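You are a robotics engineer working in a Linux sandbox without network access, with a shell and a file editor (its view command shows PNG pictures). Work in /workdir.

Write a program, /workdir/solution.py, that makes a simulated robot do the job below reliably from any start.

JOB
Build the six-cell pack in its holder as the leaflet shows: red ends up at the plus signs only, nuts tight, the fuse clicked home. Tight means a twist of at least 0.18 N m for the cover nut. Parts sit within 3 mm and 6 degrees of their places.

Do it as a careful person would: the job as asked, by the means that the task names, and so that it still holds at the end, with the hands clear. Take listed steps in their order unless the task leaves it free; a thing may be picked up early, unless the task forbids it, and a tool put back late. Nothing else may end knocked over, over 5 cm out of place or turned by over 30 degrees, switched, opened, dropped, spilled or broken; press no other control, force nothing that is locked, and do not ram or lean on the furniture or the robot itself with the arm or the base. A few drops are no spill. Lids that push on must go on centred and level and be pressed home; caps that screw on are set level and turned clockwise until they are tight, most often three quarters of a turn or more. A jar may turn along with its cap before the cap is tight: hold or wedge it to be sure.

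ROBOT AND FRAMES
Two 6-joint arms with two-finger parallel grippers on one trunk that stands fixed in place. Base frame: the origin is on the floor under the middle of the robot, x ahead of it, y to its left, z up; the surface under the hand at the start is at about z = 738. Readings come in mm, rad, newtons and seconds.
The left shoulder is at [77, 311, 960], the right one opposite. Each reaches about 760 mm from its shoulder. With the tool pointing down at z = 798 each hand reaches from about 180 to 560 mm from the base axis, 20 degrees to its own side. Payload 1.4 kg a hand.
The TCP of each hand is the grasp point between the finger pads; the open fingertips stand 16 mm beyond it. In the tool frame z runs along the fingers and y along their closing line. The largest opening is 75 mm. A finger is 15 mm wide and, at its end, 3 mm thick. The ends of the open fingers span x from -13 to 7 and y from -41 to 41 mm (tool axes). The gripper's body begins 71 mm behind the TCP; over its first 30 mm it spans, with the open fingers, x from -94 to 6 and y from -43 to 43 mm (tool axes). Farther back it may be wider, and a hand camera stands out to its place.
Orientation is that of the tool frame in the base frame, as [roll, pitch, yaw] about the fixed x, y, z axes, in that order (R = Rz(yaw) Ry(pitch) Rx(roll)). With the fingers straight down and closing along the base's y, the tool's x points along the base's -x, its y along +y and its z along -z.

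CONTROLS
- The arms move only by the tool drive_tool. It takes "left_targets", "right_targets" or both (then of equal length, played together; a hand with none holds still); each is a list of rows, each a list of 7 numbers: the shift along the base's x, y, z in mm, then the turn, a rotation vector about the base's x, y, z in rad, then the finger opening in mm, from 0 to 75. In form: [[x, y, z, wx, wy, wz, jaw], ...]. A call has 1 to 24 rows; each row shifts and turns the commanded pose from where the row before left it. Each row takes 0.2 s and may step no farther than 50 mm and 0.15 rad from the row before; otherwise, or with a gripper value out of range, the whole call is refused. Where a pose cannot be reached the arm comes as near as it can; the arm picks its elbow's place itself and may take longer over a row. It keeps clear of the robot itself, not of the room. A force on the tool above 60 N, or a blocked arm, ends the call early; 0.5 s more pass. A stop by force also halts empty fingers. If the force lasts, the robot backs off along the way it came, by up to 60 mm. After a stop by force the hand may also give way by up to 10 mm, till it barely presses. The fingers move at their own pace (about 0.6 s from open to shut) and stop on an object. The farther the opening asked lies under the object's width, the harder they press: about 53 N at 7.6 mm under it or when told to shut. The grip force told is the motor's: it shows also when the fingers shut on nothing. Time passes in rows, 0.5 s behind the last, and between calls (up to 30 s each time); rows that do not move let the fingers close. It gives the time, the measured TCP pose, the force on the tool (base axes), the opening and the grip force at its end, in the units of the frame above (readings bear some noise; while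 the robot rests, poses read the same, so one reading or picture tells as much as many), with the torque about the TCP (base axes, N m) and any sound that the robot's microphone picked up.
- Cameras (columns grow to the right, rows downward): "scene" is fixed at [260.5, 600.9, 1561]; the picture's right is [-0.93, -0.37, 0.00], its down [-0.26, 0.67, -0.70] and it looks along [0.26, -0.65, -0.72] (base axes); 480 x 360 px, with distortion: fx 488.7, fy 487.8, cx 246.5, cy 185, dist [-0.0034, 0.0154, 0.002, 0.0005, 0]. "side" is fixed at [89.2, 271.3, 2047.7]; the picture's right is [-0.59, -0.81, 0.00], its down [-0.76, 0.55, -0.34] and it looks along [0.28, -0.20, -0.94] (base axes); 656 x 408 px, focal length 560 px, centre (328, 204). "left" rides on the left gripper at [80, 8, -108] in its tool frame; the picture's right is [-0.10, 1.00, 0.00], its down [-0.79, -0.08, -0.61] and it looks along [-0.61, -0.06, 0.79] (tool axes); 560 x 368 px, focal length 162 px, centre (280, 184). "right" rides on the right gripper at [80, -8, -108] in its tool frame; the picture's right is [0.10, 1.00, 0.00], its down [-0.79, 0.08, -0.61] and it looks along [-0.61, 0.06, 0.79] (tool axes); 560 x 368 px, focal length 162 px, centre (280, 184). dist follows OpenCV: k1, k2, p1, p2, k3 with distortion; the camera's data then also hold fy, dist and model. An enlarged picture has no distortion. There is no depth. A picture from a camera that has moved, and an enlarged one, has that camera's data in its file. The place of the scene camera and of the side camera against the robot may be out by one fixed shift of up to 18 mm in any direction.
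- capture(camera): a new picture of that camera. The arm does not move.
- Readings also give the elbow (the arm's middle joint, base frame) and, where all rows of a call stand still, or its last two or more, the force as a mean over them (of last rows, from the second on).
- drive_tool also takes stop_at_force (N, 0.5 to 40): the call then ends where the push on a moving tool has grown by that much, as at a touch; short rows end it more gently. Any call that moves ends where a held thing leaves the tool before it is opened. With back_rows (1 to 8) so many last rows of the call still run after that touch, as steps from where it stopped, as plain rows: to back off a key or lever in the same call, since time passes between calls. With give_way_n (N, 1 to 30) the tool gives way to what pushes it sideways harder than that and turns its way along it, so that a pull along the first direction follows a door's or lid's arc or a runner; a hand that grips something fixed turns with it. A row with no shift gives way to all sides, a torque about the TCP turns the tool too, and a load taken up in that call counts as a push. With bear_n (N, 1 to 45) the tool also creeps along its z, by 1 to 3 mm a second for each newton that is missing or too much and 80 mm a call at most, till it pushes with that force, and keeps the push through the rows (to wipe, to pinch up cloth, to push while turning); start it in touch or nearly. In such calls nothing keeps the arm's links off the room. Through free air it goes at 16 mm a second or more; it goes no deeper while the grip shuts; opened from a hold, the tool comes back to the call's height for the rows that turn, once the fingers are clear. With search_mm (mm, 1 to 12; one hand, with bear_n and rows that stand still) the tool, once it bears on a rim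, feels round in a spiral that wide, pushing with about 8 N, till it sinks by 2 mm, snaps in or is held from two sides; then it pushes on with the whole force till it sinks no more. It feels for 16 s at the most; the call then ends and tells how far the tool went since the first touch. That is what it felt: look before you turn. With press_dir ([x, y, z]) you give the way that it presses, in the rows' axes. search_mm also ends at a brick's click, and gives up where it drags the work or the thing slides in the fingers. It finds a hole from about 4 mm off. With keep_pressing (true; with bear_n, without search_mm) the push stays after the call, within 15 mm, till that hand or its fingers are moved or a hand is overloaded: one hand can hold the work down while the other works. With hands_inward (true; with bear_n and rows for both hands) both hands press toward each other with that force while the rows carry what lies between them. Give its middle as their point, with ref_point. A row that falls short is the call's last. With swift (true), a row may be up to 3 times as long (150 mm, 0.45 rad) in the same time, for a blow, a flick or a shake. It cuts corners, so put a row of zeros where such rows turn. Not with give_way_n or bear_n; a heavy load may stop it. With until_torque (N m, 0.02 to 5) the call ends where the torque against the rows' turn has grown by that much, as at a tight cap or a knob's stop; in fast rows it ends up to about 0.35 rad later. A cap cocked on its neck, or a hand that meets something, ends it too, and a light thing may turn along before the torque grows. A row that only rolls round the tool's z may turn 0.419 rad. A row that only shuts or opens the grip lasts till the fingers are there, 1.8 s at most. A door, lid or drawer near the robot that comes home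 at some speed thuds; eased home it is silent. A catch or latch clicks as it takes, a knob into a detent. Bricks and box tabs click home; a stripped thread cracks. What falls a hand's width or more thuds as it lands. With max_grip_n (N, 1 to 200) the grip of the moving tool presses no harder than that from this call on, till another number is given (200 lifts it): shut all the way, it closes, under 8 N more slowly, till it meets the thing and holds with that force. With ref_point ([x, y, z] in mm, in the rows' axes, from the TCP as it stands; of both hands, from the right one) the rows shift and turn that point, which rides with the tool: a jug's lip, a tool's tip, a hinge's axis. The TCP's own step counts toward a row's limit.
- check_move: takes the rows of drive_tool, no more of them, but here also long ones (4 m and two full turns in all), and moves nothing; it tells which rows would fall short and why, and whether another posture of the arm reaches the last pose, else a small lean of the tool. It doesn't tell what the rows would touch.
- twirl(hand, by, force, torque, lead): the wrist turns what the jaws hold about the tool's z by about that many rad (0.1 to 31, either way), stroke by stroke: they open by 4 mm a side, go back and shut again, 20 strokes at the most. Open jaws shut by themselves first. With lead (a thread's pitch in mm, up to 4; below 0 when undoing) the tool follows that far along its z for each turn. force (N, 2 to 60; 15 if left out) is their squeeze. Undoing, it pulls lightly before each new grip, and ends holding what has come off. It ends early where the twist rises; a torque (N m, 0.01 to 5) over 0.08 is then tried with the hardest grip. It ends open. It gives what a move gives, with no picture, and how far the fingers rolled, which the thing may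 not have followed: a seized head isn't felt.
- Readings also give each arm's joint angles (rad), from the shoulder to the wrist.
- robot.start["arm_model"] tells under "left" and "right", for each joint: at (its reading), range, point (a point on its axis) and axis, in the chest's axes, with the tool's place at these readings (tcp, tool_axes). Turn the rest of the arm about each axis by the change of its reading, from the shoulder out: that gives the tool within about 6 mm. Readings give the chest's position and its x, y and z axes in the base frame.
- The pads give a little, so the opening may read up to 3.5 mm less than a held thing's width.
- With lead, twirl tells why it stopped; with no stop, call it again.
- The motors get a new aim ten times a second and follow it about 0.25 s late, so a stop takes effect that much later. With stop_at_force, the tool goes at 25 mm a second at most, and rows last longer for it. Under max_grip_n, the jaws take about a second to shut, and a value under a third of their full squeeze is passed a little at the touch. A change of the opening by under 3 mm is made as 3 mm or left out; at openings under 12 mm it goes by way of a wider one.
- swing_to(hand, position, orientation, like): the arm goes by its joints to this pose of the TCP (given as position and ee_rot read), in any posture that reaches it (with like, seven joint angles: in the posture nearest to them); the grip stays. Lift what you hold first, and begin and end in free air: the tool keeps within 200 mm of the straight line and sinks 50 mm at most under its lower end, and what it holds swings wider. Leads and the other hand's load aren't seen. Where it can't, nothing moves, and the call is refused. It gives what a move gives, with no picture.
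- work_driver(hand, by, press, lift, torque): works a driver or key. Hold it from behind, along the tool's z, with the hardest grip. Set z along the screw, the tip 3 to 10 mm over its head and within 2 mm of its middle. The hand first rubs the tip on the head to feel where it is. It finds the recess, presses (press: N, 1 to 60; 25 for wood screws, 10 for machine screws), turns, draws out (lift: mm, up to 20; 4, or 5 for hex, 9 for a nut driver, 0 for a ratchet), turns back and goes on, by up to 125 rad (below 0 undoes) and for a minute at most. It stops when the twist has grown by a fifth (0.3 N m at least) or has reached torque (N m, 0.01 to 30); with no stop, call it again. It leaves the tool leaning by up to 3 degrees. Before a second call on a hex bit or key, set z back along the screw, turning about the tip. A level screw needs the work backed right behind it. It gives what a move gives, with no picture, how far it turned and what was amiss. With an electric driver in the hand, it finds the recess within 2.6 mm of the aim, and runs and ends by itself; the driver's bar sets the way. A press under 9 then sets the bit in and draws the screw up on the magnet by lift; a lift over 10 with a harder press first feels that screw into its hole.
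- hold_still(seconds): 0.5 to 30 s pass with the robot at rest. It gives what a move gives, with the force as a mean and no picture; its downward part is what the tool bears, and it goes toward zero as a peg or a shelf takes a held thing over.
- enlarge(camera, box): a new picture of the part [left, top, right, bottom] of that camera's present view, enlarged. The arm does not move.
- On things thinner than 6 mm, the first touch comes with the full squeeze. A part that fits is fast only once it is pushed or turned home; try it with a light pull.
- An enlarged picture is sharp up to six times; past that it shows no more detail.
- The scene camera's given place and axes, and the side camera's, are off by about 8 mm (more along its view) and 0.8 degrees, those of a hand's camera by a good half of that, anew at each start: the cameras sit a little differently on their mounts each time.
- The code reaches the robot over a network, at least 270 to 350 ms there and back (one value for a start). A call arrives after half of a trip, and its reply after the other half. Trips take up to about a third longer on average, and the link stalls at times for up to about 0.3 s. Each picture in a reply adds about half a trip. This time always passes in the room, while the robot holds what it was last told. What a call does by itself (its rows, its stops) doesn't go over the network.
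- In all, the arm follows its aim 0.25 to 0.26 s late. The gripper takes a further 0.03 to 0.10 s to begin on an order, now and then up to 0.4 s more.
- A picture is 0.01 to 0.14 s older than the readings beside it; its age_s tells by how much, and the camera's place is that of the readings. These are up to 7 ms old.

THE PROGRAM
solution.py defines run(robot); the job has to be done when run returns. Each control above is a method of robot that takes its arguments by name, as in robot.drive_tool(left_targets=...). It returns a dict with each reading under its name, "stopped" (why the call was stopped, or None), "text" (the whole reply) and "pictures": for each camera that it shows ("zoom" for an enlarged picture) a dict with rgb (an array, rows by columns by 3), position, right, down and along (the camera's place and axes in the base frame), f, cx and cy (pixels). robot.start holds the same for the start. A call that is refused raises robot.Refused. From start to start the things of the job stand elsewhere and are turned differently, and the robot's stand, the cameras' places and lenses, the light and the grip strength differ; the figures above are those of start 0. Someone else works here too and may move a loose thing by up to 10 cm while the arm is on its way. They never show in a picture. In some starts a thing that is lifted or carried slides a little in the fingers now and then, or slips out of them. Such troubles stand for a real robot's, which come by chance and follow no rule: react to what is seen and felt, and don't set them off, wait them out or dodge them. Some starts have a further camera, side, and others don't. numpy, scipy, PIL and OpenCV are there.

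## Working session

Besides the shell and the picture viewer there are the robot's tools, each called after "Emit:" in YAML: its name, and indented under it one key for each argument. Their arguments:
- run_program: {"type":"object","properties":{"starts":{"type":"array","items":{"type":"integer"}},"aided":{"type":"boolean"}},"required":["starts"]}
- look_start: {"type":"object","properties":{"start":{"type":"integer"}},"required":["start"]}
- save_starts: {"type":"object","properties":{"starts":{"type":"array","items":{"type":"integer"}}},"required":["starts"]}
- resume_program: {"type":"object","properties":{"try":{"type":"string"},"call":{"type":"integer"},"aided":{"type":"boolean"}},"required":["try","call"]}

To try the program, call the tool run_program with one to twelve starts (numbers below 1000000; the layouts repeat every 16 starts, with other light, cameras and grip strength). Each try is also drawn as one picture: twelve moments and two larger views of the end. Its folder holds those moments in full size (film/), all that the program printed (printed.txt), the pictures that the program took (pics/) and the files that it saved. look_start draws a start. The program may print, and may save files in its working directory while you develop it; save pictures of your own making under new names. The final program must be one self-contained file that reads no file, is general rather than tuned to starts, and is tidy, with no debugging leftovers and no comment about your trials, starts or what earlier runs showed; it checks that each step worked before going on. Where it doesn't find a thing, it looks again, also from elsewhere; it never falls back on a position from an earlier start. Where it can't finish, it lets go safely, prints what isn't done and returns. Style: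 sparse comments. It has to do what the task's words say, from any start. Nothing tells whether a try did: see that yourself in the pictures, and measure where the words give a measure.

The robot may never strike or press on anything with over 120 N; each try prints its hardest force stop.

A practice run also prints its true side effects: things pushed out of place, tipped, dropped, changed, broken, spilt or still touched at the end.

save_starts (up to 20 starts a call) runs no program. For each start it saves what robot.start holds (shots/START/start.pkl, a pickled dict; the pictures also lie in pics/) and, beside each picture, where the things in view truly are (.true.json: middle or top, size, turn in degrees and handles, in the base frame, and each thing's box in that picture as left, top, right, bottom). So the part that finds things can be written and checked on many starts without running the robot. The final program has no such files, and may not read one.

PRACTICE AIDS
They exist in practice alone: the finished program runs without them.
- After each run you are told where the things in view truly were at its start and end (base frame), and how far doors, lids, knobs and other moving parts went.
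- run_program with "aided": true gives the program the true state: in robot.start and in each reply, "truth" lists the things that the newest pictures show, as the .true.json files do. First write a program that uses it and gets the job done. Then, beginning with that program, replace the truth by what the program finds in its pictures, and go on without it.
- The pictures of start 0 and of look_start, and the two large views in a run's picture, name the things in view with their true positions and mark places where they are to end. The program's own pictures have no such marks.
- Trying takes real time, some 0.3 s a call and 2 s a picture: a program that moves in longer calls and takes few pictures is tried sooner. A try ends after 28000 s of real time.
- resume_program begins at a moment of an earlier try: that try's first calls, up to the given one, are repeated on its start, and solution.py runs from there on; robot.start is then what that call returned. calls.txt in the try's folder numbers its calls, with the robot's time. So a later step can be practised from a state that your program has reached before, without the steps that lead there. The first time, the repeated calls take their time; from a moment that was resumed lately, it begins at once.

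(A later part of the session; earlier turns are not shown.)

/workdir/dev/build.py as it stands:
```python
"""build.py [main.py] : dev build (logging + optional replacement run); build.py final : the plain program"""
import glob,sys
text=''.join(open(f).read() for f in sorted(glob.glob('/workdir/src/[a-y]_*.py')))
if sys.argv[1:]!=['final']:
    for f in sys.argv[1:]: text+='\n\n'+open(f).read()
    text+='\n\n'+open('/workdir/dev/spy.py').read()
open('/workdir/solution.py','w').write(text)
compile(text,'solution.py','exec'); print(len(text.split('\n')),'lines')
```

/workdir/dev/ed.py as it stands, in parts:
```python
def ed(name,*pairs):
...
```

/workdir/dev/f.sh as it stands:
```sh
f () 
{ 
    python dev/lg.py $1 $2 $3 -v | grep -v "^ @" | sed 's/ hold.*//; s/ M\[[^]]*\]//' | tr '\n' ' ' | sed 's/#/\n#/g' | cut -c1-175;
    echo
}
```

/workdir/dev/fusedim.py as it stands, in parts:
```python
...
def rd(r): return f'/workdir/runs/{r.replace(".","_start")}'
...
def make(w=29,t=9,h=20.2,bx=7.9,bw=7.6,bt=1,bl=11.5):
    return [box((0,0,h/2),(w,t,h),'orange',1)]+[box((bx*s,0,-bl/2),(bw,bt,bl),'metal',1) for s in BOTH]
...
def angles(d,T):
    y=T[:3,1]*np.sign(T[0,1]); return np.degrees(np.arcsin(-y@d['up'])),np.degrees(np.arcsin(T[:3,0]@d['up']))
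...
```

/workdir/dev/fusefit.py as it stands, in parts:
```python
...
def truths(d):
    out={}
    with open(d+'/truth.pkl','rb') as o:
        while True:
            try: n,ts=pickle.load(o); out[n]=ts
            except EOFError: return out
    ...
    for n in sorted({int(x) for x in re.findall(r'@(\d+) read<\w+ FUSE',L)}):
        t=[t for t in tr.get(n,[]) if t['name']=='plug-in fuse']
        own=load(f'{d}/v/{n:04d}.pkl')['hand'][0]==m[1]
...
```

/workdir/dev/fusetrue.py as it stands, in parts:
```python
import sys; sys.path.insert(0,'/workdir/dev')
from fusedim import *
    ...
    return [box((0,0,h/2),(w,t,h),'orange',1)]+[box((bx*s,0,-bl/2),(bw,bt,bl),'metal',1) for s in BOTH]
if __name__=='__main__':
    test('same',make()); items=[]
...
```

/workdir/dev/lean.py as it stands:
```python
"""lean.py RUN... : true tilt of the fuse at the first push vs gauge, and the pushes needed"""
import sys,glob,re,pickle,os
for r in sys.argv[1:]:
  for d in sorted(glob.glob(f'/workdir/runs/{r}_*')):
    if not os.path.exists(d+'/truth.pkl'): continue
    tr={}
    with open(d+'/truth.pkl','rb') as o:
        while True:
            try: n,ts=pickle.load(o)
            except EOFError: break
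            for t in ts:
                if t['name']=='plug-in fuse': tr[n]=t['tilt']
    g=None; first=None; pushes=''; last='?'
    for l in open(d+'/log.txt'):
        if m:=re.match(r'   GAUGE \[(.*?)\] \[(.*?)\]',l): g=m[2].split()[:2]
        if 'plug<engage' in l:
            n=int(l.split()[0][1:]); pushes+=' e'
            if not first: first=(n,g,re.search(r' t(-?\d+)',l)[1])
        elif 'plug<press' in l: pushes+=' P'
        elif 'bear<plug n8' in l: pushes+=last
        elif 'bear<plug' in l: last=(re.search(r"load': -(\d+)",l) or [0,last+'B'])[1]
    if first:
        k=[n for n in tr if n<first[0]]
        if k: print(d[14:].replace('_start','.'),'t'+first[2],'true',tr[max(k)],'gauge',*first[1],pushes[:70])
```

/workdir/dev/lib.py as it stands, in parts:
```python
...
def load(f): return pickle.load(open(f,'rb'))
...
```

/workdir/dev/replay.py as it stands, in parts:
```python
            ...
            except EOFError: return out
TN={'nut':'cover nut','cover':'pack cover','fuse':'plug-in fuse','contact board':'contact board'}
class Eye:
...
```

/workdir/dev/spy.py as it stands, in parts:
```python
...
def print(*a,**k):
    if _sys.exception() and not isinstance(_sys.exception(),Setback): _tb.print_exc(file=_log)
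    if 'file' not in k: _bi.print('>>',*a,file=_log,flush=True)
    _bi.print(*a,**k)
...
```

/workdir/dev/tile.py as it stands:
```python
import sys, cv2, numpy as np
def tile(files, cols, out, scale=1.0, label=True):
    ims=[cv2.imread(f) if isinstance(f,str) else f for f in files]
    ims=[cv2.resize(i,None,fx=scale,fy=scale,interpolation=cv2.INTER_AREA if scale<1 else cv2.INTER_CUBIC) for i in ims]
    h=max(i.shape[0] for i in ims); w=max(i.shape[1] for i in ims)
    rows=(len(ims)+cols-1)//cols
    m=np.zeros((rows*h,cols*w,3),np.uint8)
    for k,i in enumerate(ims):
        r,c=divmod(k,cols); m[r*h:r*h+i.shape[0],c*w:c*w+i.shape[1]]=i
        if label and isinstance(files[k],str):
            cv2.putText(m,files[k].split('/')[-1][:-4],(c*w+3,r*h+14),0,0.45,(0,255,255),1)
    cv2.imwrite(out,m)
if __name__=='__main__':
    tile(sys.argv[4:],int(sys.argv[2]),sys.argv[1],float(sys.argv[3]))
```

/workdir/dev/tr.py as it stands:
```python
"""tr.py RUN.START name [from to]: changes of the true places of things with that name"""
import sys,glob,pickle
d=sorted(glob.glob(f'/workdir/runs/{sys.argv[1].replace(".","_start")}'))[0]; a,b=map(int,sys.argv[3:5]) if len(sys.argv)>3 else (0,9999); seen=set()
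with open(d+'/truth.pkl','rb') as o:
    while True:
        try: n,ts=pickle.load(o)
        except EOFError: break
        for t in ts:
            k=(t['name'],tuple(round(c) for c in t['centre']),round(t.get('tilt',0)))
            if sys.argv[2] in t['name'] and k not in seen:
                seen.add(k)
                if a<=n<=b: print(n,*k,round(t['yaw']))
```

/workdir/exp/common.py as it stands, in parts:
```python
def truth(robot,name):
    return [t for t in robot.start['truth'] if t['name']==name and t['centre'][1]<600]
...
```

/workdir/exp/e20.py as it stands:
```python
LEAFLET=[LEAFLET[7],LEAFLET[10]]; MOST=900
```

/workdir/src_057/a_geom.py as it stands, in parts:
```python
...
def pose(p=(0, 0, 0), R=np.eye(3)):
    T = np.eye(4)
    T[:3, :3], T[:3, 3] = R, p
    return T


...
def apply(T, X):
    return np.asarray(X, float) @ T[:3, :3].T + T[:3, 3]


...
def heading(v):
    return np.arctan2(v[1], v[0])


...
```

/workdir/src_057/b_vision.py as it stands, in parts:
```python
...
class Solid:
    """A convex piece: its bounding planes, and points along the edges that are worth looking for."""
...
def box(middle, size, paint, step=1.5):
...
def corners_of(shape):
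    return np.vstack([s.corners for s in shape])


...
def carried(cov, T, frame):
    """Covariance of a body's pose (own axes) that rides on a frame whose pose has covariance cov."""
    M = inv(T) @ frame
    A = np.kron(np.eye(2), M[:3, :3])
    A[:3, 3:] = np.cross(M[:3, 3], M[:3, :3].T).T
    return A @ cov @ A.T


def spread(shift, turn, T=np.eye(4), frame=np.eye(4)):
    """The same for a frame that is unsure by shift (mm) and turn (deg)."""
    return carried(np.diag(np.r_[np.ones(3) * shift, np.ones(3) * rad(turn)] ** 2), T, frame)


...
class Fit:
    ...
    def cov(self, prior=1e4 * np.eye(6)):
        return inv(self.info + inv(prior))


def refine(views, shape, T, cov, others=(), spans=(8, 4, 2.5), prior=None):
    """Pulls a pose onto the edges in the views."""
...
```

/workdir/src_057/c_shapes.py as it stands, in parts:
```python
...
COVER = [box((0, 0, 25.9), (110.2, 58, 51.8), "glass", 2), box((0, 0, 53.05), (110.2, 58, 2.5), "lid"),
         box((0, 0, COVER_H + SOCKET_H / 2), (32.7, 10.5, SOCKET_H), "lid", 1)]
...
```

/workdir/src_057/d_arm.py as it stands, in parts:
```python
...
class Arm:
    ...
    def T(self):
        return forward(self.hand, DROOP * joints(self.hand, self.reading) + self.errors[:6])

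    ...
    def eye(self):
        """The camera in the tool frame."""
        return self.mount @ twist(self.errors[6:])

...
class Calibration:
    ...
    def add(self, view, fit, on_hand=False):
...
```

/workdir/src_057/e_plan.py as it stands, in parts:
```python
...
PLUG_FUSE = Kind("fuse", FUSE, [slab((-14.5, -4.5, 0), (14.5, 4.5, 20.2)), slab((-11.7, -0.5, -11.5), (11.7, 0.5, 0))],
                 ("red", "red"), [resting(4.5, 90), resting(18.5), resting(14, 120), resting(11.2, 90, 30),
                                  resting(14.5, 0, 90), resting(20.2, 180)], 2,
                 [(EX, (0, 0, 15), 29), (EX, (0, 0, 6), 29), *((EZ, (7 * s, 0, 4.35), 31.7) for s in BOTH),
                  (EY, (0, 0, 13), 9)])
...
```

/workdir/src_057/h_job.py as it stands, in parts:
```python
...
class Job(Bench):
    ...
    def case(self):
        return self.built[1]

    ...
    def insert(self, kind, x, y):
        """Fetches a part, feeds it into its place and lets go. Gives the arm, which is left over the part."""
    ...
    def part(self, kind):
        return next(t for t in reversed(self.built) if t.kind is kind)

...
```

```bash
cd /workdir/dev && cat > /tmp/s2.py <<'E'
import sys; sys.path.insert(0,'/workdir/dev')
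from fusetrue import *
import functools
@functools.cache
def truths(r):
    out={}
    with open(rd(r)+'/truth.pkl','rb') as o:
        while True:
            try: n,ts=pickle.load(o); out[n]=ts
            except EOFError: return out
for d in D:
    tr=truths(d['r']); f=[t for t in tr[d['n']] if t['name']=='plug-in fuse'][0]
    c=[t for n in sorted(tr) if n<=d['n'] for t in tr[n] if t['name']=='pack cover'][-1]
    d['yaw']=(f['yaw']-c['yaw']+90)%180-90; d['C']=[x for x in d['v'].fits if x['shape'] is COVER and x['score']>0.5][-1]['T']
    d['pos']=np.subtract(f['centre'],c['centre'])
def test(name,shape,every=2):
    out=name
    for own in True,False:
        ds=[d for d in D if d['own']==own][::every]; F=[refine([d['v']],shape,d['T'],spread(5,15),d['others'],(5,4,2.5)) for d in ds]
        e=np.array([angles(d,f.T)[0]-d['true'] for d,f in zip(ds,F)])
        y=np.array([(np.degrees(heading(f.T[:3,0])-heading(d['C'][:3,0]))-d['yaw']+90)%180-90 for d,f in zip(ds,F)])
        p=np.array([apply(f.T,(0,0,4.2))-apply(d['C'],(0,0,33.3))-d['pos'] for d,f in zip(ds,F)])
        out+='\n    s%.3f n%d lean %.2f rms %.2f yaw %.2f rms %.2f pos %s sd %s'%(np.mean([f.score for f in F]),np.mean([f.count for f in F]),np.median(e),np.sqrt((e**2).mean()),np.median(y),np.sqrt((y**2).mean()),np.median(p,0),p.std(0))
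    print(out,flush=True)
def bevel(c,w=29,t=9,h=20.2,bx=8,bw=8,bt=1,bl=11.8,faces=(0,1,2)):
    parts=[box((0,0,h/2),np.array((w,t,h))-2*c*(1-e),'orange',1) for e in np.eye(3)]
    s=Solid(corners_of(parts),'orange')
    for i in faces:
        p=parts[i]; k=abs(p.tangents[:,i])<.5; s.add(p.points[k],p.tangents[k])
    return [s]+make(bx=bx,bw=bw,bl=bl)[1:]
if __name__=='__main__':
    test('same',make()); test('blades',make(bx=8,bw=8,bl=11.8))
    for c in 0.3,0.5,0.8: test(f'bevel {c}',bevel(c))
    test('bevel .5 h20 bl12',bevel(.5,h=20,bl=12))
E
time python /tmp/s2.py
```

```text
same
    s0.883 n145 lean 4.75 rms 4.92 yaw 0.06 rms 2.30 pos [-0.02  0.03 -0.59] sd [1.42 1.46 0.69]
    s0.844 n40 lean 0.04 rms 1.40 yaw -0.25 rms 1.10 pos [ 0.44 -0.14 -0.65] sd [0.9  2.03 0.86]
blades
    s0.922 n149 lean 4.09 rms 4.76 yaw -0.01 rms 1.61 pos [ 0.9   0.03 -0.31] sd [1.35 1.44 0.64]
    s0.828 n39 lean 0.19 rms 1.40 yaw 0.05 rms 1.12 pos [ 0.39 -0.3  -0.59] sd [0.95 2.24 0.9 ]
bevel 0.3
    s0.906 n152 lean 3.29 rms 4.34 yaw -0.05 rms 1.72 pos [ 0.8   0.01 -0.34] sd [1.29 1.14 0.59]
    s0.829 n41 lean 0.19 rms 1.47 yaw 0.07 rms 1.20 pos [ 0.41 -0.29 -0.51] sd [0.94 1.95 0.86]
bevel 0.5
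    s0.868 n144 lean 1.13 rms 3.95 yaw -0.05 rms 1.85 pos [ 0.5   0.04 -0.31] sd [1.25 1.24 0.64]
    s0.829 n41 lean 0.16 rms 1.54 yaw 0.03 rms 1.16 pos [ 0.43 -0.29 -0.47] sd [0.9  1.95 0.84]
bevel 0.8
    s0.808 n135 lean 0.62 rms 4.64 yaw -0.05 rms 1.90 pos [ 0.19 -0.   -0.32] sd [1.33 1.08 0.63]
    s0.818 n39 lean 0.10 rms 1.64 yaw -0.05 rms 1.21 pos [ 0.44 -0.3  -0.47] sd [0.96 2.06 0.92]
bevel .5 h20 bl12
    s0.844 n137 lean -0.82 rms 3.53 yaw 0.16 rms 1.93 pos [ 0.19  0.01 -0.29] sd [1.34 1.24 0.68]
    s0.819 n39 lean 0.18 rms 1.61 yaw 0.06 rms 1.18 pos [ 0.46 -0.28 -0.41] sd [0.97 2.08 0.88]
real	0m33.257s
user	0m31.739s
sys	0m1.448s
```

```bash
cd /workdir && cat dev/ed.py && python - <<'E'
import sys; sys.path.insert(0,'dev')
from ed import ed
ed('h','''                    unsure = fit.cov(spread(10, 5)) + carried(cov, fit.T, skew @ case.T)
''','''                    unsure = fit.cov(spread(10, 5)) + carried(cov, fit.T, skew @ case.T)
                    unsure += FACE_ON * (eye is arm and part.kind is PLUG_FUSE)
''','''

class Gauge:''','''
# Seen face on, the fuse hardly shows how far it leans.
FACE_ON = spread(0, (12, 0, 0), frame=pose(PLUG_FUSE.hull.middle))


class Gauge:''')
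E
python - <<'E'
import sys; sys.path.insert(0,'/workdir/dev')
from lib import *
print(PLUG_FUSE.hull.middle, FACE_ON)
E
python dev/build.py exp/e20.py
```

```text
def ed(name,*pairs):
    import glob
    f=glob.glob(f'/workdir/src/{name}_*.py')[0] if len(name)==1 else '/workdir/'+name; s=open(f).read()
    for a,b in zip(pairs[::2],pairs[1::2]):
        if isinstance(a,tuple):
            i=s.index(a[0]); j=s.index(a[1],i+1) if a[1] else len(s); s=s[:i]+b+s[j:]
        else:
            assert s.count(a)==1,(s.count(a),a); s=s.replace(a,b)
    open(f,'w').write(s)
[0.   0.   4.39] [[0.   0.   0.   0.   0.   0.  ]
 [0.   0.85 0.   0.19 0.   0.  ]
 [0.   0.   0.   0.   0.   0.  ]
 [0.   0.19 0.   0.04 0.   0.  ]
 [0.   0.   0.   0.   0.   0.  ]
 [0.   0.   0.   0.   0.   0.  ]]
1922 lines
```

Emit:
run_program:
  starts: [291,57,79,205,201,234,32,221]
  aided: true

```text
start 291: the program ran to its end; ended at 317 s after 206 calls; force stops 0; side effects: none; picture: runs/059_start291/film.png
truly, at the start (base frame, mm): round cell middle [414.0, 415.0, 765.0], turned -156.0 degrees; round cell middle [523.0, 264.0, 771.0], turned -180.0 degrees; round cell middle [367.0, 138.0, 765.0], turned 40.0 degrees; round cell middle [595.0, 264.0, 771.0], turned -180.0 degrees; round cell middle [632.0, 341.0, 765.0], turned -129.0 degrees; round cell middle [631.0, 264.0, 771.0], turned -180.0 degrees; contact board middle [315.0, -6.0, 734.0], turned -129.0 degrees; pack cover middle [457.0, -262.0, 763.0], turned 76.0 degrees; cover nut middle [446.0, -33.0, 736.0], turned 126.0 degrees; cover nut middle [481.0, -87.0, 736.0], turned 141.0 degrees; plug-in fuse middle [512.0, 192.0, 739.0], turned -29.0 degrees; fuse block middle [482.0, 190.0,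 739.0], turned -96.0 degrees; cell block middle [541.0, 264.0, 743.0], turned 0.0 degrees; cell case middle [529.0, 59.0, 787.0], turned -92.0 degrees
truly, at the end (base frame, mm): round cell middle [414.0, 415.0, 765.0], turned -156.0 degrees; round cell middle [523.0, 264.0, 771.0], turned -180.0 degrees; round cell middle [367.0, 138.0, 765.0], turned 40.0 degrees; round cell middle [595.0, 264.0, 771.0], turned -180.0 degrees; round cell middle [632.0, 341.0, 765.0], turned -129.0 degrees; round cell middle [631.0, 264.0, 771.0], turned -180.0 degrees; contact board middle [315.0, -6.0, 734.0], turned -129.0 degrees; pack cover middle [530.0, 63.0, 803.0], turned 88.0 degrees; cover nut middle [446.0, -33.0, 736.0], turned 126.0 degrees; cover nut middle [481.0, -87.0, 736.0], turned 141.0 degrees; plug-in fuse middle [530.0, 64.0, 841.0], turned 89.0 degrees; cell block middle [541.0, 264.0, 743.0], turned 0.0 degrees; fuse block middle [479.0, 183.0, 739.0], turned -99.0 degrees
The pack is built.

start 57: the program ran to its end; ended at 429 s after 286 calls; force stops 0; side effects: none; picture: runs/059_start57/film.png
truly, at the start (base frame, mm): round cell middle [470.0, 75.0, 773.0], turned 178.0 degrees; round cell middle [541.0, 72.0, 773.0], turned 178.0 degrees; round cell middle [409.0, 112.0, 767.0], turned 104.0 degrees; round cell middle [613.0, 70.0, 773.0], turned 178.0 degrees; round cell middle [550.0, 138.0, 767.0], turned -98.0 degrees; round cell middle [649.0, 68.0, 773.0], turned 178.0 degrees; contact board middle [358.0, -176.0, 736.0], turned 173.0 degrees; pack cover middle [663.0, -62.0, 765.0], turned 131.0 degrees; cover nut middle [584.0, -272.0, 738.0], turned -161.0 degrees; cover nut middle [547.0, -358.0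, 738.0], turned 167.0 degrees; plug-in fuse middle [344.0, -59.0, 736.0], turned -110.0 degrees; cell case middle [548.0, -140.0, 789.0], turned -95.0 degrees; fuse block middle [480.0, -4.0, 741.0], turned -95.0 degrees; video antenna middle [568.0, 685.0, 775.0], turned -95.0 degrees; cell block middle [559.0, 72.0, 745.0], turned -2.0 degrees
truly, at the end (base frame, mm): round cell middle [470.0, 75.0, 773.0], turned 178.0 degrees; round cell middle [541.0, 72.0, 773.0], turned 178.0 degrees; round cell middle [409.0, 112.0, 767.0], turned 104.0 degrees; round cell middle [613.0, 70.0, 773.0], turned 178.0 degrees; round cell middle [550.0, 138.0, 767.0], turned -98.0 degrees; round cell middle [649.0, 68.0, 773.0], turned 178.0 degrees; contact board middle [358.0, -176.0, 736.0], turned 173.0 degrees; pack cover middle [548.0, -137.0, 804.0], turned -95.0 degrees; cover nut middle [584.0, -272.0, 738.0], turned -161.0 degrees; cover nut middle [547.0, -358.0, 738.0], turned 167.0 degrees; plug-in fuse middle [548.0, -136.0, 843.0], turned 84.0 degrees; cell case middle [548.0, -140.0, 789.0], turned -95.0 degrees; video antenna middle [568.0, 685.0, 775.0], turned -95.0 degrees
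cover: the cover is not in its place
The pack is built.

start 79: the program ran to its end; ended at 360 s after 213 calls; force stops 0; side effects: none; picture: runs/059_start79/film.png
truly, at the start (base frame, mm): round cell middle [321.0, 119.0, 770.0], turned 12.0 degrees; round cell middle [514.0, 182.0, 776.0], turned -178.0 degrees; round cell middle [323.0, 211.0, 770.0], turned 146.0 degrees; round cell middle [586.0, 185.0, 776.0], turned -178.0 degrees; round cell middle [597.0, 92.0, 770.0], turned -57.0 degrees; round cell middle [622.0, 186.0, 776.0], turned -178.0 degrees; contact board middle [363.0, -25.0, 739.0], turned 36.0 degrees; pack cover middle [489.0, -319.0, 768.0], turned 85.0 degrees; cover nut middle [512.0, -129.0, 741.0], turned -54.0 degrees; cover nut middle [613.0, -232.0, 741.0], turned -35.0 degrees; plug-in fuse middle [369.0, 115.0, 739.0], turned -97.0 degrees; fuse block middle [465.0, 99.0, 744.0], turned -90.0 degrees; cell block middle [532.0, 183.0, 748.0], turned 2.0 degrees; cell case middle [544.0, -31.0, 791.0], turned -90.0 degrees
truly, at the end (base frame, mm): round cell middle [321.0, 119.0, 770.0], turned 12.0 degrees; round cell middle [514.0, 182.0, 776.0], turned -178.0 degrees; round cell middle [323.0, 211.0, 770.0], turned 146.0 degrees; round cell middle [586.0, 185.0, 776.0], turned -178.0 degrees; round cell middle [597.0, 92.0, 770.0], turned -57.0 degrees; round cell middle [622.0, 186.0, 776.0], turned -178.0 degrees; contact board middle [363.0, -25.0, 739.0], turned 36.0 degrees; pack cover middle [545.0, -26.0, 807.0], turned 90.0 degrees; cover nut middle [512.0, -129.0, 741.0], turned -54.0 degrees; cover nut middle [613.0, -232.0, 741.0], turned -35.0 degrees; plug-in fuse middle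 [544.0, -25.0, 845.0], turned 89.0 degrees; cell block middle [532.0, 183.0, 748.0], turned 2.0 degrees; fuse block middle [465.0, 99.0, 744.0], turned -90.0 degrees
fuse: the fuse is not as it was seen
The pack is built.

start 205: the program ran to its end; ended at 531 s after 323 calls; force stops 0; side effects: none; picture: runs/059_start205/film.png
truly, at the start (base frame, mm): round cell middle [388.0, 366.0, 771.0], turned 166.0 degrees; round cell middle [457.0, 349.0, 771.0], turned 166.0 degrees; round cell middle [331.0, 167.0, 765.0], turned -85.0 degrees; round cell middle [527.0, 331.0, 771.0], turned 166.0 degrees; round cell middle [539.0, 232.0, 765.0], turned 9.0 degrees; round cell middle [562.0, 323.0, 771.0], turned 166.0 degrees; contact board middle [469.0, -233.0, 734.0], turned 30.0 degrees; pack cover middle [631.0, 66.0, 764.0], turned 117.0 degrees; cover nut middle [479.0, -97.0, 736.0], turned 63.0 degrees; cover nut middle [610.0, -145.0, 736.0], turned -160.0 degrees; plug-in fuse middle [451.0, 86.0, 741.0], turned 50.0 degrees; cell block middle [475.0, 344.0, 743.0], turned -14.0 degrees; fuse block middle [424.0, 200.0, 739.0], turned -85.0 degrees
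truly, at the end (base frame, mm): round cell middle [388.0, 366.0, 771.0], turned 166.0 degrees; round cell middle [457.0, 349.0, 771.0], turned 166.0 degrees; round cell middle [331.0, 167.0, 765.0], turned -85.0 degrees; round cell middle [527.0, 331.0, 771.0], turned 166.0 degrees; round cell middle [539.0, 232.0, 765.0], turned 9.0 degrees; round cell middle [562.0, 323.0, 771.0], turned 166.0 degrees; contact board middle [469.0, -233.0, 734.0], turned 30.0 degrees; pack cover middle [514.0, 82.0, 803.0], turned 95.0 degrees; cover nut middle [479.0, -97.0, 736.0], turned 63.0 degrees; cover nut middle [610.0, -145.0, 736.0], turned -160.0 degrees; plug-in fuse middle [514.0, 83.0, 842.0], turned 94.0 degrees; cell block middle [475.0, 344.0, 743.0], turned -14.0 degrees; fuse block middle [424.0, 200.0, 739.0], turned -85.0 degrees
fuse: the fingers missed the fuse
fuse: the fuse is not as it was seen
fuse: the fuse is not as it was seen
The pack is built.

start 201: the program ran to its end; ended at 377 s after 224 calls; force stops 0; side effects: none; picture: runs/059_start201/film.png
truly, at the start (base frame, mm): round cell middle [470.0, 75.0, 773.0], turned 178.0 degrees; round cell middle [541.0, 72.0, 773.0], turned 178.0 degrees; round cell middle [409.0, 112.0, 767.0], turned 104.0 degrees; round cell middle [613.0, 70.0, 773.0], turned 178.0 degrees; round cell middle [550.0, 138.0, 767.0], turned -98.0 degrees; round cell middle [649.0, 68.0, 773.0], turned 178.0 degrees; contact board middle [358.0, -176.0, 736.0], turned 173.0 degrees; pack cover middle [663.0, -62.0, 765.0], turned 131.0 degrees; cover nut middle [584.0, -272.0, 738.0], turned -161.0 degrees; cover nut middle [547.0, -358.0, 738.0], turned 167.0 degrees; plug-in fuse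 middle [344.0, -59.0, 736.0], turned -110.0 degrees; cell case middle [548.0, -140.0, 789.0], turned -95.0 degrees; fuse block middle [480.0, -4.0, 741.0], turned -95.0 degrees; video antenna middle [568.0, 685.0, 775.0], turned -95.0 degrees; cell block middle [559.0, 72.0, 745.0], turned -2.0 degrees
truly, at the end (base frame, mm): round cell middle [470.0, 75.0, 773.0], turned 178.0 degrees; round cell middle [541.0, 72.0, 773.0], turned 178.0 degrees; round cell middle [409.0, 112.0, 767.0], turned 104.0 degrees; round cell middle [613.0, 70.0, 773.0], turned 178.0 degrees; round cell middle [550.0, 138.0, 767.0], turned -98.0 degrees; round cell middle [649.0, 68.0, 773.0], turned 178.0 degrees; contact board middle [358.0, -176.0, 736.0], turned 173.0 degrees; pack cover middle [550.0, -135.0, 804.0], turned 85.0 degrees; cover nut middle [584.0, -272.0, 738.0], turned -161.0 degrees; cover nut middle [547.0, -358.0, 738.0], turned 167.0 degrees; plug-in fuse middle [550.0, -135.0, 843.0], turned 85.0 degrees; cell case middle [549.0, -140.0, 789.0], turned -95.0 degrees; video antenna middle [568.0, 685.0, 775.0], turned -95.0 degrees
The pack is built.

start 234: the program ran to its end; ended at 455 s after 262 calls; force stops 0; side effects: none; picture: runs/059_start234/film.png
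truly, at the start (base frame, mm): round cell middle [385.0, 91.0, 780.0], turned 112.0 degrees; round cell middle [505.0, 286.0, 786.0], turned 178.0 degrees; round cell middle [319.0, 215.0, 780.0], turned 152.0 degrees; round cell middle [577.0, 284.0, 786.0], turned 178.0 degrees; round cell middle [609.0, 188.0, 780.0], turned -144.0 degrees; round cell middle [613.0, 283.0, 786.0], turned 178.0 degrees; contact board middle [669.0, -171.0, 749.0], turned -114.0 degrees; pack cover middle [656.0, 15.0, 779.0], turned 102.0 degrees; cover nut middle [478.0, -149.0, 751.0], turned 77.0 degrees; cover nut middle [547.0, -251.0, 751.0], turned -80.0 degrees; plug-in fuse middle [445.0, 76.0, 754.0], turned 143.0 degrees; cell block middle [523.0, 286.0, 758.0], turned -2.0 degrees; fuse block middle [440.0, 198.0, 754.0], turned -92.0 degrees
truly, at the end (base frame, mm): round cell middle [385.0, 91.0, 780.0], turned 112.0 degrees; round cell middle [505.0, 286.0, 786.0], turned 178.0 degrees; round cell middle [319.0, 215.0, 780.0], turned 152.0 degrees; round cell middle [577.0, 284.0, 786.0], turned 178.0 degrees; round cell middle [609.0, 188.0, 780.0], turned -144.0 degrees; round cell middle [613.0, 283.0, 786.0], turned 178.0 degrees; contact board middle [669.0, -171.0, 749.0], turned -114.0 degrees; pack cover middle [518.0, 71.0, 818.0], turned -92.0 degrees; cover nut middle [478.0, -149.0, 751.0], turned 77.0 degrees; cover nut middle [547.0, -251.0, 751.0], turned -80.0 degrees; plug-in fuse middle [518.0, 71.0, 856.0], turned 89.0 degrees; fuse block middle [440.0, 198.0, 754.0], turned -92.0 degrees; cell block middle [523.0, 286.0, 758.0], turned -2.0 degrees
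truly, parts that move: flasher power switch turns from -7 (shut) to 7 (open) degrees: -7 at the start, -7 to -7 on the way, -7 at the end
fuse: the fingers missed the fuse
The pack is built.

start 32: the program ran to its end; ended at 355 s after 218 calls; force stops 0; side effects: none; picture: runs/059_start32/film.png
truly, at the start (base frame, mm): round cell middle [355.0, 91.0, 773.0], turned 73.0 degrees; round cell middle [462.0, 180.0, 779.0], turned 180.0 degrees; round cell middle [426.0, 180.0, 779.0], turned 180.0 degrees; round cell middle [534.0, 179.0, 779.0], turned 180.0 degrees; round cell middle [637.0, 9.0, 773.0], turned -22.0 degrees; round cell middle [570.0, 179.0, 779.0], turned 180.0 degrees; contact board middle [298.0, -80.0, 742.0], turned 0.0 degrees; pack cover middle [569.0, -236.0, 772.0], turned 86.0 degrees; cover nut middle [429.0, -84.0, 744.0], turned 43.0 degrees; cover nut middle [461.0, -161.0, 744.0], turned 156.0 degrees; plug-in fuse middle [398.0, -25.0, 743.0], turned -121.0 degrees; cell case middle [530.0, -80.0, 795.0], turned -97.0 degrees; fuse block middle [466.0, 58.0, 747.0], turned -97.0 degrees; cell block middle [480.0, 179.0, 751.0], turned 0.0 degrees
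truly, at the end (base frame, mm): round cell middle [355.0, 91.0, 773.0], turned 73.0 degrees; round cell middle [462.0, 180.0, 779.0], turned 180.0 degrees; round cell middle [426.0, 180.0, 779.0], turned 180.0 degrees; round cell middle [534.0, 179.0, 779.0], turned 180.0 degrees; round cell middle [637.0, 9.0, 773.0], turned -22.0 degrees; round cell middle [570.0, 179.0, 779.0], turned 180.0 degrees; contact board middle [298.0, -80.0, 742.0], turned 0.0 degrees; pack cover middle [531.0, -75.0, 811.0], turned 83.0 degrees; cover nut middle [429.0, -84.0, 744.0], turned 43.0 degrees; cover nut middle [461.0, -161.0, 744.0], turned 156.0 degrees; plug-in fuse middle [531.0, -75.0, 849.0], turned 82.0 degrees; cell block middle [480.0, 179.0, 751.0], turned 0.0 degrees; fuse block middle [466.0, 58.0, 747.0], turned -97.0 degrees
The pack is built.

start 221: the program ran to its end; ended at 293 s after 177 calls; force stops 0; side effects: none; picture: runs/059_start221/film.png
truly, at the start (base frame, mm): round cell middle [388.0, 366.0, 771.0], turned 166.0 degrees; round cell middle [457.0, 349.0, 771.0], turned 166.0 degrees; round cell middle [331.0, 167.0, 765.0], turned -85.0 degrees; round cell middle [527.0, 331.0, 771.0], turned 166.0 degrees; round cell middle [539.0, 232.0, 765.0], turned 9.0 degrees; round cell middle [562.0, 323.0, 771.0], turned 166.0 degrees; contact board middle [469.0, -233.0, 734.0], turned 30.0 degrees; pack cover middle [631.0, 66.0, 764.0], turned 117.0 degrees; cover nut middle [479.0, -97.0, 736.0], turned 63.0 degrees; cover nut middle [610.0, -145.0, 736.0], turned -160.0 degrees; plug-in fuse middle [451.0, 86.0, 741.0], turned 50.0 degrees; fuse block middle [424.0, 200.0, 739.0], turned -85.0 degrees;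 cell block middle [475.0, 344.0, 743.0], turned -14.0 degrees; cell case middle [515.0, 78.0, 787.0], turned -85.0 degrees
truly, at the end (base frame, mm): round cell middle [388.0, 366.0, 771.0], turned 166.0 degrees; round cell middle [457.0, 349.0, 771.0], turned 166.0 degrees; round cell middle [331.0, 167.0, 765.0], turned -85.0 degrees; round cell middle [527.0, 331.0, 771.0], turned 166.0 degrees; round cell middle [539.0, 232.0, 765.0], turned 9.0 degrees; round cell middle [562.0, 323.0, 771.0], turned 166.0 degrees; contact board middle [469.0, -233.0, 734.0], turned 30.0 degrees; pack cover middle [516.0, 84.0, 803.0], turned 95.0 degrees; cover nut middle [479.0, -97.0, 736.0], turned 63.0 degrees; cover nut middle [610.0, -145.0, 736.0], turned -160.0 degrees; plug-in fuse middle [516.0, 84.0, 841.0], turned 96.0 degrees; cell block middle [475.0, 344.0, 743.0], turned -14.0 degrees; fuse block middle [424.0, 200.0, 739.0], turned -85.0 degrees
The pack is built.
```

```bash
cd /workdir && python dev/lean.py 059; python dev/lg.py 059 | cut -c1-160
```

```text
059.201 t73 true 1 gauge 0.3 0.3  e20 P29
059.205 t60 true 1 gauge -0.3 0.1  e20 P29
059.221 t73 true 1 gauge -0.1 -0.  e20
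059.234 t53 true 0 gauge -0.7 -0.3  e20 P29
059.291 t69 true 1 gauge -1.1 -0.5  e20 P32
059.32 t61 true 0 gauge -0.1 -0.1  e20 P32
059.57 t77 true 2 gauge 0.1 0.3  e20 P29
059.79 t74 true 1 gauge -0.1 -0.5  e5
== 059_start201
 |0@42 via l0.6 r2.1 |1@128 r1.5
   NOTE 217 heard: snap
   224 >> The pack is built.
 calls 224 real 535.0 cpu 38.33
== 059_start205
 |0@42 l1.4 |1@94 via l0.8
   110 >> fuse: the fingers missed the fuse
 via- via- via r0.7
   162 >> fuse: the fuse is not as it was seen
 via l0.8
   191 >> fuse: the fuse is not as it was seen
 via l1.6 l1.6
   NOTE 316 heard: snap
   323 >> The pack is built.
 calls 323 real 671.56 cpu 72.6
== 059_start221
 |0@42 l1.3 |1@98 via r0.4 r1.5
   NOTE 168 heard: snap
   177 >> The pack is built.
 calls 177 real 419.83 cpu 37.9
== 059_start234
 |0@42 via r0.9 l2.1 |1@123 via l0.9
   138 >> fuse: the fingers missed the fuse
 via l0.6 r1.4
   NOTE 255 heard: snap
   262 >> The pack is built.
 calls 262 real 628.75 cpu 61.95
== 059_start291
 |0@42 r2.1 |1@102 via l0.3 l1.6
   NOTE 199 heard: snap
   206 >> The pack is built.
 calls 206 real 458.1 cpu 32.43
== 059_start32
 |0@43 r2.1 |1@102 via l1.6 l1.6
   NOTE 211 heard: snap
   218 >> The pack is built.
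 calls 218 real 494.55 cpu 35.44
== 059_start57
 |0@56 via l0.6 r2.0
   167 >> cover: the cover is not in its place
 |1@193 r1.5
   NOTE 279 heard: snap
   286 >> The pack is built.
 calls 286 real 601.34 cpu 44.26
== 059_start79
 |0@57 r2.1 |1@107 via l1.6 r1.6
   140 >> fuse: the fuse is not as it was seen
 r1.6
   NOTE 204 heard: snap
   213 >> The pack is built.
 calls 213 real 460.85 cpu 40.15
```

```bash
cd /workdir; cp -r src src_059; . dev/f.sh; f 059.205 94 111; python dev/tr.py 059.205 plug 0 240; f 059.234 123 139;  python dev/tr.py 059.234 plug 0 200
```

```text
== 059_start205  RISE cover -0.06 STEP 1 call 94 t=152/120 cpu 22 STOPOVER left ease 0.82 w29 sw0 x2 from [447.2 82.2 753.5] y-40 t22 to [294.5 -63.8 751.7] y-60 t5 4.1s PICK 
#95 r cross<park n22 [250 -400 950] y-10 t-0 miss[-0.1 -0 -0.1] F[0 0 0] w74.5/0  
#96 l cross<travel n20 [441.7 75.7 808.4] y-40 t22 miss[4.5 -5.6 5.5] F[0 0 1] w33.9/0  
#98 l pick<fetch n3 [442 75.1 779.9] y-40 t22 miss[4.2 -5.5 5.4] F[1 -1 1] w33.9/0  
#99 l trim<pick n1 [442 75.1 779.9] y-40 t22 miss[-0.2 -0.8 -1.5] F[1 -2 2] w33.9/0  
#100 l trim<pick n1 [442 75.1 779.9] y-40 t22 miss[-0.4 -0.4 -1.4] F[4 -4 -1] w33.9/0  
#101 l trim<pick n1 [442 75.1 779.9] y-40 t22 miss[-0.4 0.4 -1.7] F[0 0 -1] w33.9/0  
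#103 l pick<fetch n4 [446.7 83.2 756.5] y-40 t22 miss[1.1 -3.1 7.2] F[-2 1 4] w33.9/0  
#104 l trim<pick n1 [446.7 83.2 756.5] y-40 t22 miss[1.8 -2.7 6.4] F[-4 -1 6] w33.9/0  
#105 l trim<pick n1 [446.7 83.2 756.5] y-40 t22 miss[1.9 -2.6 6.1] F[-4 -1 7] w33.9/0  
#106 l trim<pick n1 [446.7 83.2 756.5] y-40 t22 miss[1.8 -2.5 5.9] F[-8 1 7] w33.9/0  
#107 l pick<fetch n1 [446.7 83.2 753.5] y-40 t22 miss[2.5 -2.6 8.7] F[-6 0 6] w33.9/0  
#108 l pick<fetch grip 0 F[-9 1 12] w8.2/59 
#109 l let_go<pick grip 20 F[-4 0 6] w20.3/0 
#110 l let_go<pick n4 [446.7 83.2 798.5] y-40 t22 miss[-0.2 6.3 -13.3] F[0 0 -2] w20.3/0  >> fuse: the fingers missed the fuse 

1 plug-in fuse (451, 86, 741) 73 50
103 plug-in fuse (451, 84, 744) 76 56
104 plug-in fuse (452, 83, 744) 90 28
105 plug-in fuse (452, 83, 745) 90 28
106 plug-in fuse (453, 83, 744) 90 23
108 plug-in fuse (443, 79, 746) 92 -123
109 plug-in fuse (446, 88, 745) 90 28
110 plug-in fuse (444, 94, 745) 90 -137
111 plug-in fuse (445, 94, 745) 90 133
187 plug-in fuse (446, 92, 748) 101 -40
188 plug-in fuse (444, 89, 749) 103 -83
189 plug-in fuse (444, 88, 749) 106 -90
190 plug-in fuse (444, 87, 750) 109 -84
191 plug-in fuse (445, 87, 750) 109 -83
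192 plug-in fuse (435, 105, 735) 90 29
223 plug-in fuse (435, 104, 735) 90 29
224 plug-in fuse (431, 107, 768) 91 29
226 plug-in fuse (337, 62, 787) 91 -29
228 plug-in fuse (336, 64, 746) 91 -29
229 plug-in fuse (336, 63, 746) 91 -29
230 plug-in fuse (337, 61, 736) 90 -30
231 plug-in fuse (336, 61, 735) 90 -29
== 059_start234  RISE cover -0.17 STEP 1 call 123 t=204/169 cpu 29 STOPOVER left ease 0.87 w31.7 sw0 x5 from [442.1 82.1 766] y-35 t20 to [286.3 -51.5 766.9] y-30 t5 3.7s PICK
#124 r cross<park n20 [250 -400 950] y-10 t-0 miss[1.3 -1.1 -2.8] F[0 0 -1] w75.0/0  
#125 l cross<travel n13 [439.6 78.5 822] y-35 t20 miss[2.2 0.9 4.9] F[2 -2 2] w37.8/0  
#127 l pick<fetch n3 [437 77.7 795.1] y-33 t19 miss[1.9 -0.6 6.1] F[3 -1 0] w37.8/0  
#128 l trim<pick n1 [437 77.7 795.1] y-33 t19 miss[0.1 2 -1.8] F[-4 3 0] w37.8/0  
#129 l trim<pick n1 [437 77.7 795.1] y-33 t19 miss[0.1 -0.1 -0.4] F[1 0 0] w37.8/0  
#131 l pick<fetch n4 [439.9 81.6 768.9] y-33 t18 miss[2.3 -3.8 6] F[-6 2 3] w37.8/0  
#132 l trim<pick n1 [439.9 81.6 768.9] y-33 t18 miss[2.3 -3.7 5.8] F[-3 0 6] w37.8/0  
#133 l trim<pick n1 [439.9 81.6 768.9] y-33 t18 miss[2.2 -3.8 5.9] F[-3 -2 8] w37.8/0  
#134 l trim<pick n1 [439.9 81.6 768.9] y-33 t18 miss[2 -3.6 6] F[-4 -4 7] w37.8/0  
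#135 l pick<fetch n1 [439.9 81.6 765.9] y-33 t18 miss[2 -3.7 8.8] F[-5 0 8] w37.8/0  
#136 l pick<fetch grip 0 F[-3 0 5] w0.0/40 
#137 l let_go<pick grip 12 F[-8 1 8] w11.8/0 
#138 l let_go<pick n4 [439.9 81.6 810.9] y-33 t18 miss[-6.6 6.6 -14.9] F[-4 1 0] w12.0/0  >> fuse: the fingers missed the fuse 
#139 l cross<park n24 [250 400 950] y10 t-0 miss[-3.2 -1.2 -7.8] F[1 0 0] w12.0/0  

1 plug-in fuse (445, 76, 754) 81 143
136 plug-in fuse (448, 98, 754) 78 146
137 plug-in fuse (447, 99, 754) 75 146
138 plug-in fuse (446, 100, 754) 81 143
170 plug-in fuse (450, 99, 755) 76 127
171 plug-in fuse (444, 102, 785) 76 128
172 plug-in fuse (443, 102, 785) 76 128
173 plug-in fuse (345, -59, 897) 88 35
174 plug-in fuse (341, -66, 801) 88 30
175 plug-in fuse (341, -66, 800) 88 30
176 plug-in fuse (339, -61, 761) 91 30
177 plug-in fuse (338, -61, 760) 92 30
178 plug-in fuse (338, -61, 751) 91 30
179 plug-in fuse (338, -61, 750) 90 30
192 plug-in fuse (340, -59, 750) 90 31
193 plug-in fuse (334, -61, 775) 90 31
195 plug-in fuse (511, 58, 905) 8 86
196 plug-in fuse (519, 71, 878) 2 87
```

```bash
cd /workdir && sed -n 60,218p src/e_plan.py
```

```text
TILTS = rad(np.arange(-35, 71, 5))
PINCH = np.array([-1.5, 0, 8.5])
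TIP_CORNERS = np.array([(x, y, 16) for x in (-5.5, 5.5) for y in (-1, 1)])
HAND = np.vstack([WRIST.points, finger_hull(60).points])


def resting(height, roll=0, pitch=0):
    return pose(EZ * height, rot(EY * rad(pitch)) @ rot(EX * rad(roll)))


class Kind:
    """A sort of thing.

    cues: the colour it is noticed by, and those to try if it has fallen. faces: how it may rest, the likeliest first.
    turns: the yaws that leave it looking the same. grips: (closing axis, middle, width) in its own frame. weight: in N.
    """

    def __init__(self, name, shape, solids, cues=("warm",), faces=(np.eye(4),), turns=1, grips=(), weight=0.0):
        self.name, self.shape, self.hull, self.cues, self.faces = name, shape, Hull(solids), cues, faces
        self.turns = [flat((0, 0, 0), k * 2 * np.pi / turns) for k in range(turns)]
        self.round, self.small, self.grips, self.weight = turns > 2, self.hull.radius < 25, grips, weight


PLUS, MINUS = (Kind(name, shape, [prism(0, 0, CELL_R, 0, CELL_H)], ("cool", "cool"), [resting(0), resting(CELL_R, 90)],
                    24, [(EX, (0, 0, CELL_H - 5.5), 2 * CELL_R)], 0.65)
               for name, shape in (("red-up cell", PLUS_CELL), ("red-down cell", MINUS_CELL)))
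COVER_NUT = Kind("nut", NUT, [prism(0, 0, 9, 0, NUT_H)], ("red", "red"), [resting(0), resting(8.6, 90)], 24,
                 [(EX, (0, 0, 8), 18)])
CONTACT_BOARD = Kind("contact board", BOARD, [slab((-51, -24.5, 0), (51, 24.5, 8))], ("cool", "cool", "light"),
                     [resting(0), *(resting(49, 0, 72 * s) for s in BOTH), resting(8.2, 180)], 1,
                     [(EY, (x, 0, 5), BOARD_W) for x in (0, -34, 34)], 0.2)
PACK_COVER = Kind("cover", COVER,
                  [slab((-55, -29, 0), (55, 29, COVER_H)), slab((-16.4, -5, 0), (16.4, 5, COVER_H + SOCKET_H))],
                  ("dark", "blue"), [resting(0), resting(29, 90), resting(55, 0, 90), resting(61.5, 153)], 2,
                  [(EY, (0, 0, COVER_H - 12), 58), *((EY, (32 * s, 0, 27), 58) for s in BOTH),
                   (EX, (0, 0, COVER_H + 10), 32.7), (EY, (0, 0, COVER_H + 10), 10.5)], 0.3)
PLUG_FUSE = Kind("fuse", FUSE, [slab((-14.5, -4.5, 0), (14.5, 4.5, 20.2)), slab((-11.7, -0.5, -11.5), (11.7, 0.5, 0))],
                 ("red", "red"), [resting(4.5, 90), resting(18.5), resting(14, 120), resting(11.2, 90, 30),
                                  resting(14.5, 0, 90), resting(20.2, 180)], 2,
                 [(EX, (0, 0, 15), 29), (EX, (0, 0, 6), 29), *((EZ, (7 * s, 0, 4.35), 31.7) for s in BOTH),
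                  (EY, (0, 0, 13), 9)])
PACK_HOLDER = Kind("holder", HOLDER,
                   [slab((-80, -55, -PLATE), (80, 55, 1)), slab((-60.5, -35.6, 0), (60.5, 35.6, 9.2))])
CELL_CASE = Kind("case", CASE,
                 [slab((-55, -30, 0), (64, 30, DECK)), *(prism(POST * s, 0, 2.4, DECK, POST_TOP) for s in BOTH)])
PACK = Kind("holder with its case", HOLDER + CASE, [slab((-80, -55, -PLATE), (80, 55, 1))], faces=[resting(PLATE)])
CELL_RACK = Kind("cell block", CELL_BLOCK, [slab((-112, -26, 0), (112, 26, 26))], turns=2)
FUSE_RACK = Kind("fuse block", FUSE_BLOCK,
                 [slab((-28, -23, 0), (28, 23, 7)), slab((-18.4, -7.2, 7), (18.4, 7.2, 18.5))],
                 faces=[resting(0), resting(18.5, 180)], turns=2)


class Thing:
    """fallen: it may lie on other things, or lean on them."""

    def __init__(self, kind, T, fallen=False):
        self.kind, self.T, self.fallen = kind, T, fallen

    @property
    def corners(self):
        return apply(self.T, corners_of(self.kind.shape))

    @property
    def middle(self):
        return apply(self.T, self.kind.hull.middle)

    @property
    def upright(self):
        return self.T[2, 2] > 0.8

    @property
    def alike(self):
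        """The poses that it may just as well be said to have."""
        return [self.T @ S for S in self.kind.turns] if self.kind.round and self.upright else [self.T]


def clearance(T, opening, things, table):
    """The room (mm) round the fingers, and round the rest of the hand, at this pose."""
    tips, (x, _, z) = finger_hull(round(opening)), apply(T, WRIST.points).T
    stand = np.maximum(x - 154, np.minimum(x - 106, z - 916))
    return (min((tips.gap(T, t.kind.hull, t.T) for t in things), default=25.0),
            min([z.min() - table, stand.min(), *(WRIST.gap(T, t.kind.hull, t.T) for t in things)]))


def comfort(hand, T, opening, things, table, graze=0):
    """How well a pose suits an arm: 1 is easy, under 0 won't do. graze: how far the fingers may nudge things (mm)."""
    free = leeway(hand, T)
    if free < 0.06 or (free := min(free, leeway(hand, shifted(T, 50 * EZ)) + 0.03)) < 0.06:
        return -1.0
    q = joints(hand, T)
    tips, rest = clearance(T, opening, things, table)
    marks = np.array([(free - 0.06) / 0.3, (q[2] - 0.6) / 0.6, (tips + graze - 0.5) / 7, (rest - 4) / 16,
                      (0.15 - T[2, 2]) / 0.65])
    if marks.min() < 0:
        return -1.0
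    strain = abs(q[4] - np.pi / 2) + abs(T[2, 0] + 0.4)
    return 0.3 + min(1.0, marks.min()) + 0.05 * np.minimum(marks, 1).sum() - 0.08 * strain


def grasps(thing):
    """(width, tool pose in the thing's frame) for each way to pinch it with the fingertips clear of the table."""
    kind, up = thing.kind, thing.T[2, :3]
    level = max((face[:3, :3] * (s, s, 1) for face in kind.faces for s in BOTH), key=lambda R: R[2] @ up)
    floor = (kind.hull.points @ up).min() + 1
    for (axis, middle, width), sign, tilt in itertools.product(kind.grips, BOTH[len(thing.alike) > 1:], TILTS):
        if abs(level[2] @ axis) < 0.5:
            across = sign * axis
            down = unit(across * (level[2] @ across) - level[2])
            G = pose(middle, np.c_[np.cross(across, down), across, down] @ rot(-EY * tilt)) @ pose(-PINCH)
            G = shifted(G, up * max(0.0, floor - (apply(G, TIP_CORNERS * (1, width / 2 + 6, 1)) @ up).min()))
            if min(finger_hull(round(width + 4)).gap(G, kind.hull) + 0.5, WRIST.gap(G, kind.hull) - 3) > 0:
                yield width, G


def swivelled(T, angle):
    """A tool pose turned about the vertical through its pinch."""
    return turned(T, EZ * angle, apply(T, PINCH)) if angle else T


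def breadth(width, swivel):
    return width / np.cos(swivel) + 22 * np.tan(abs(swivel))


def beads(hand, T):
    """An arm as a string of balls, the fingertips first: middles and radii."""
    frames = links(hand, joints(hand, T))
    elbow, wrist = frames[2][:3, 3], frames[3][:3, 3]
    middles = np.vstack([apply(T, [(-5, 0, -15), (80, 0, -108), (-35, 0, -80), (-44, 0, -170)]),
                         np.linspace(wrist, elbow, 5)])
    return middles, np.array([45, 30, 75, 60, 55, 70, 70, 70, 60])


def apart(a, b):
    return (norm(a[0][:, None] - b[0], axis=2) - a[1][:, None] - b[1]).min()


def vantage(watcher, worker, T, target, whole):
    """A pose from which one hand's camera sees what the other hand does at T, and the whole work; or None."""
    middles, radii = busy = beads(worker.hand, T)
    own_ray, best = unit(target - apply(T, worker.eye[:3, 3])), (-np.inf, None)
    for far, rise, bearing in itertools.product((230, 280, 340), rad((25, 38)), rad(np.arange(-120, 121, 10))):
        ray = rot(EZ * bearing) @ rot(EY * rise) @ EX
        along = np.clip((target - middles[1:]) @ ray, 0, far)
        open_view = (norm(target - np.outer(along, ray) - middles[1:], axis=1) - radii[1:]).min()
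        across = abs(np.sin(bearing - heading(own_ray)))
        worth = 2 * min(across, 1.5 - across) - far / 300 + min(open_view, 30) / 30
        for aside, tilt in itertools.product(rad((0, -20, 20, -35, 35)), rad((35, 45, 25, 55, 15))):
            if worth < best[0]:
                break
            P = tool((0, 0, 0), bearing + aside, tilt)
            P = shifted(P, target - far * ray - apply(P, watcher.eye[:3, 3]))
            view = View(watcher.lens, P @ watcher.eye)
            cut = 1 - view.inside(view.project(whole)).mean()
            _, down, ahead = ray @ view.T[:3, :3]
            if (worth - cut > best[0] and -0.7 * ahead < down < -0.2 * ahead and P[2, 3] > target[2] + 45
                    and leeway(watcher.hand, P) > 0.15 and joints(watcher.hand, P)[2] > 0.7
                    and apart(beads(watcher.hand, P), busy) > 45):
                best = worth - cut, P
    return best[1]
```

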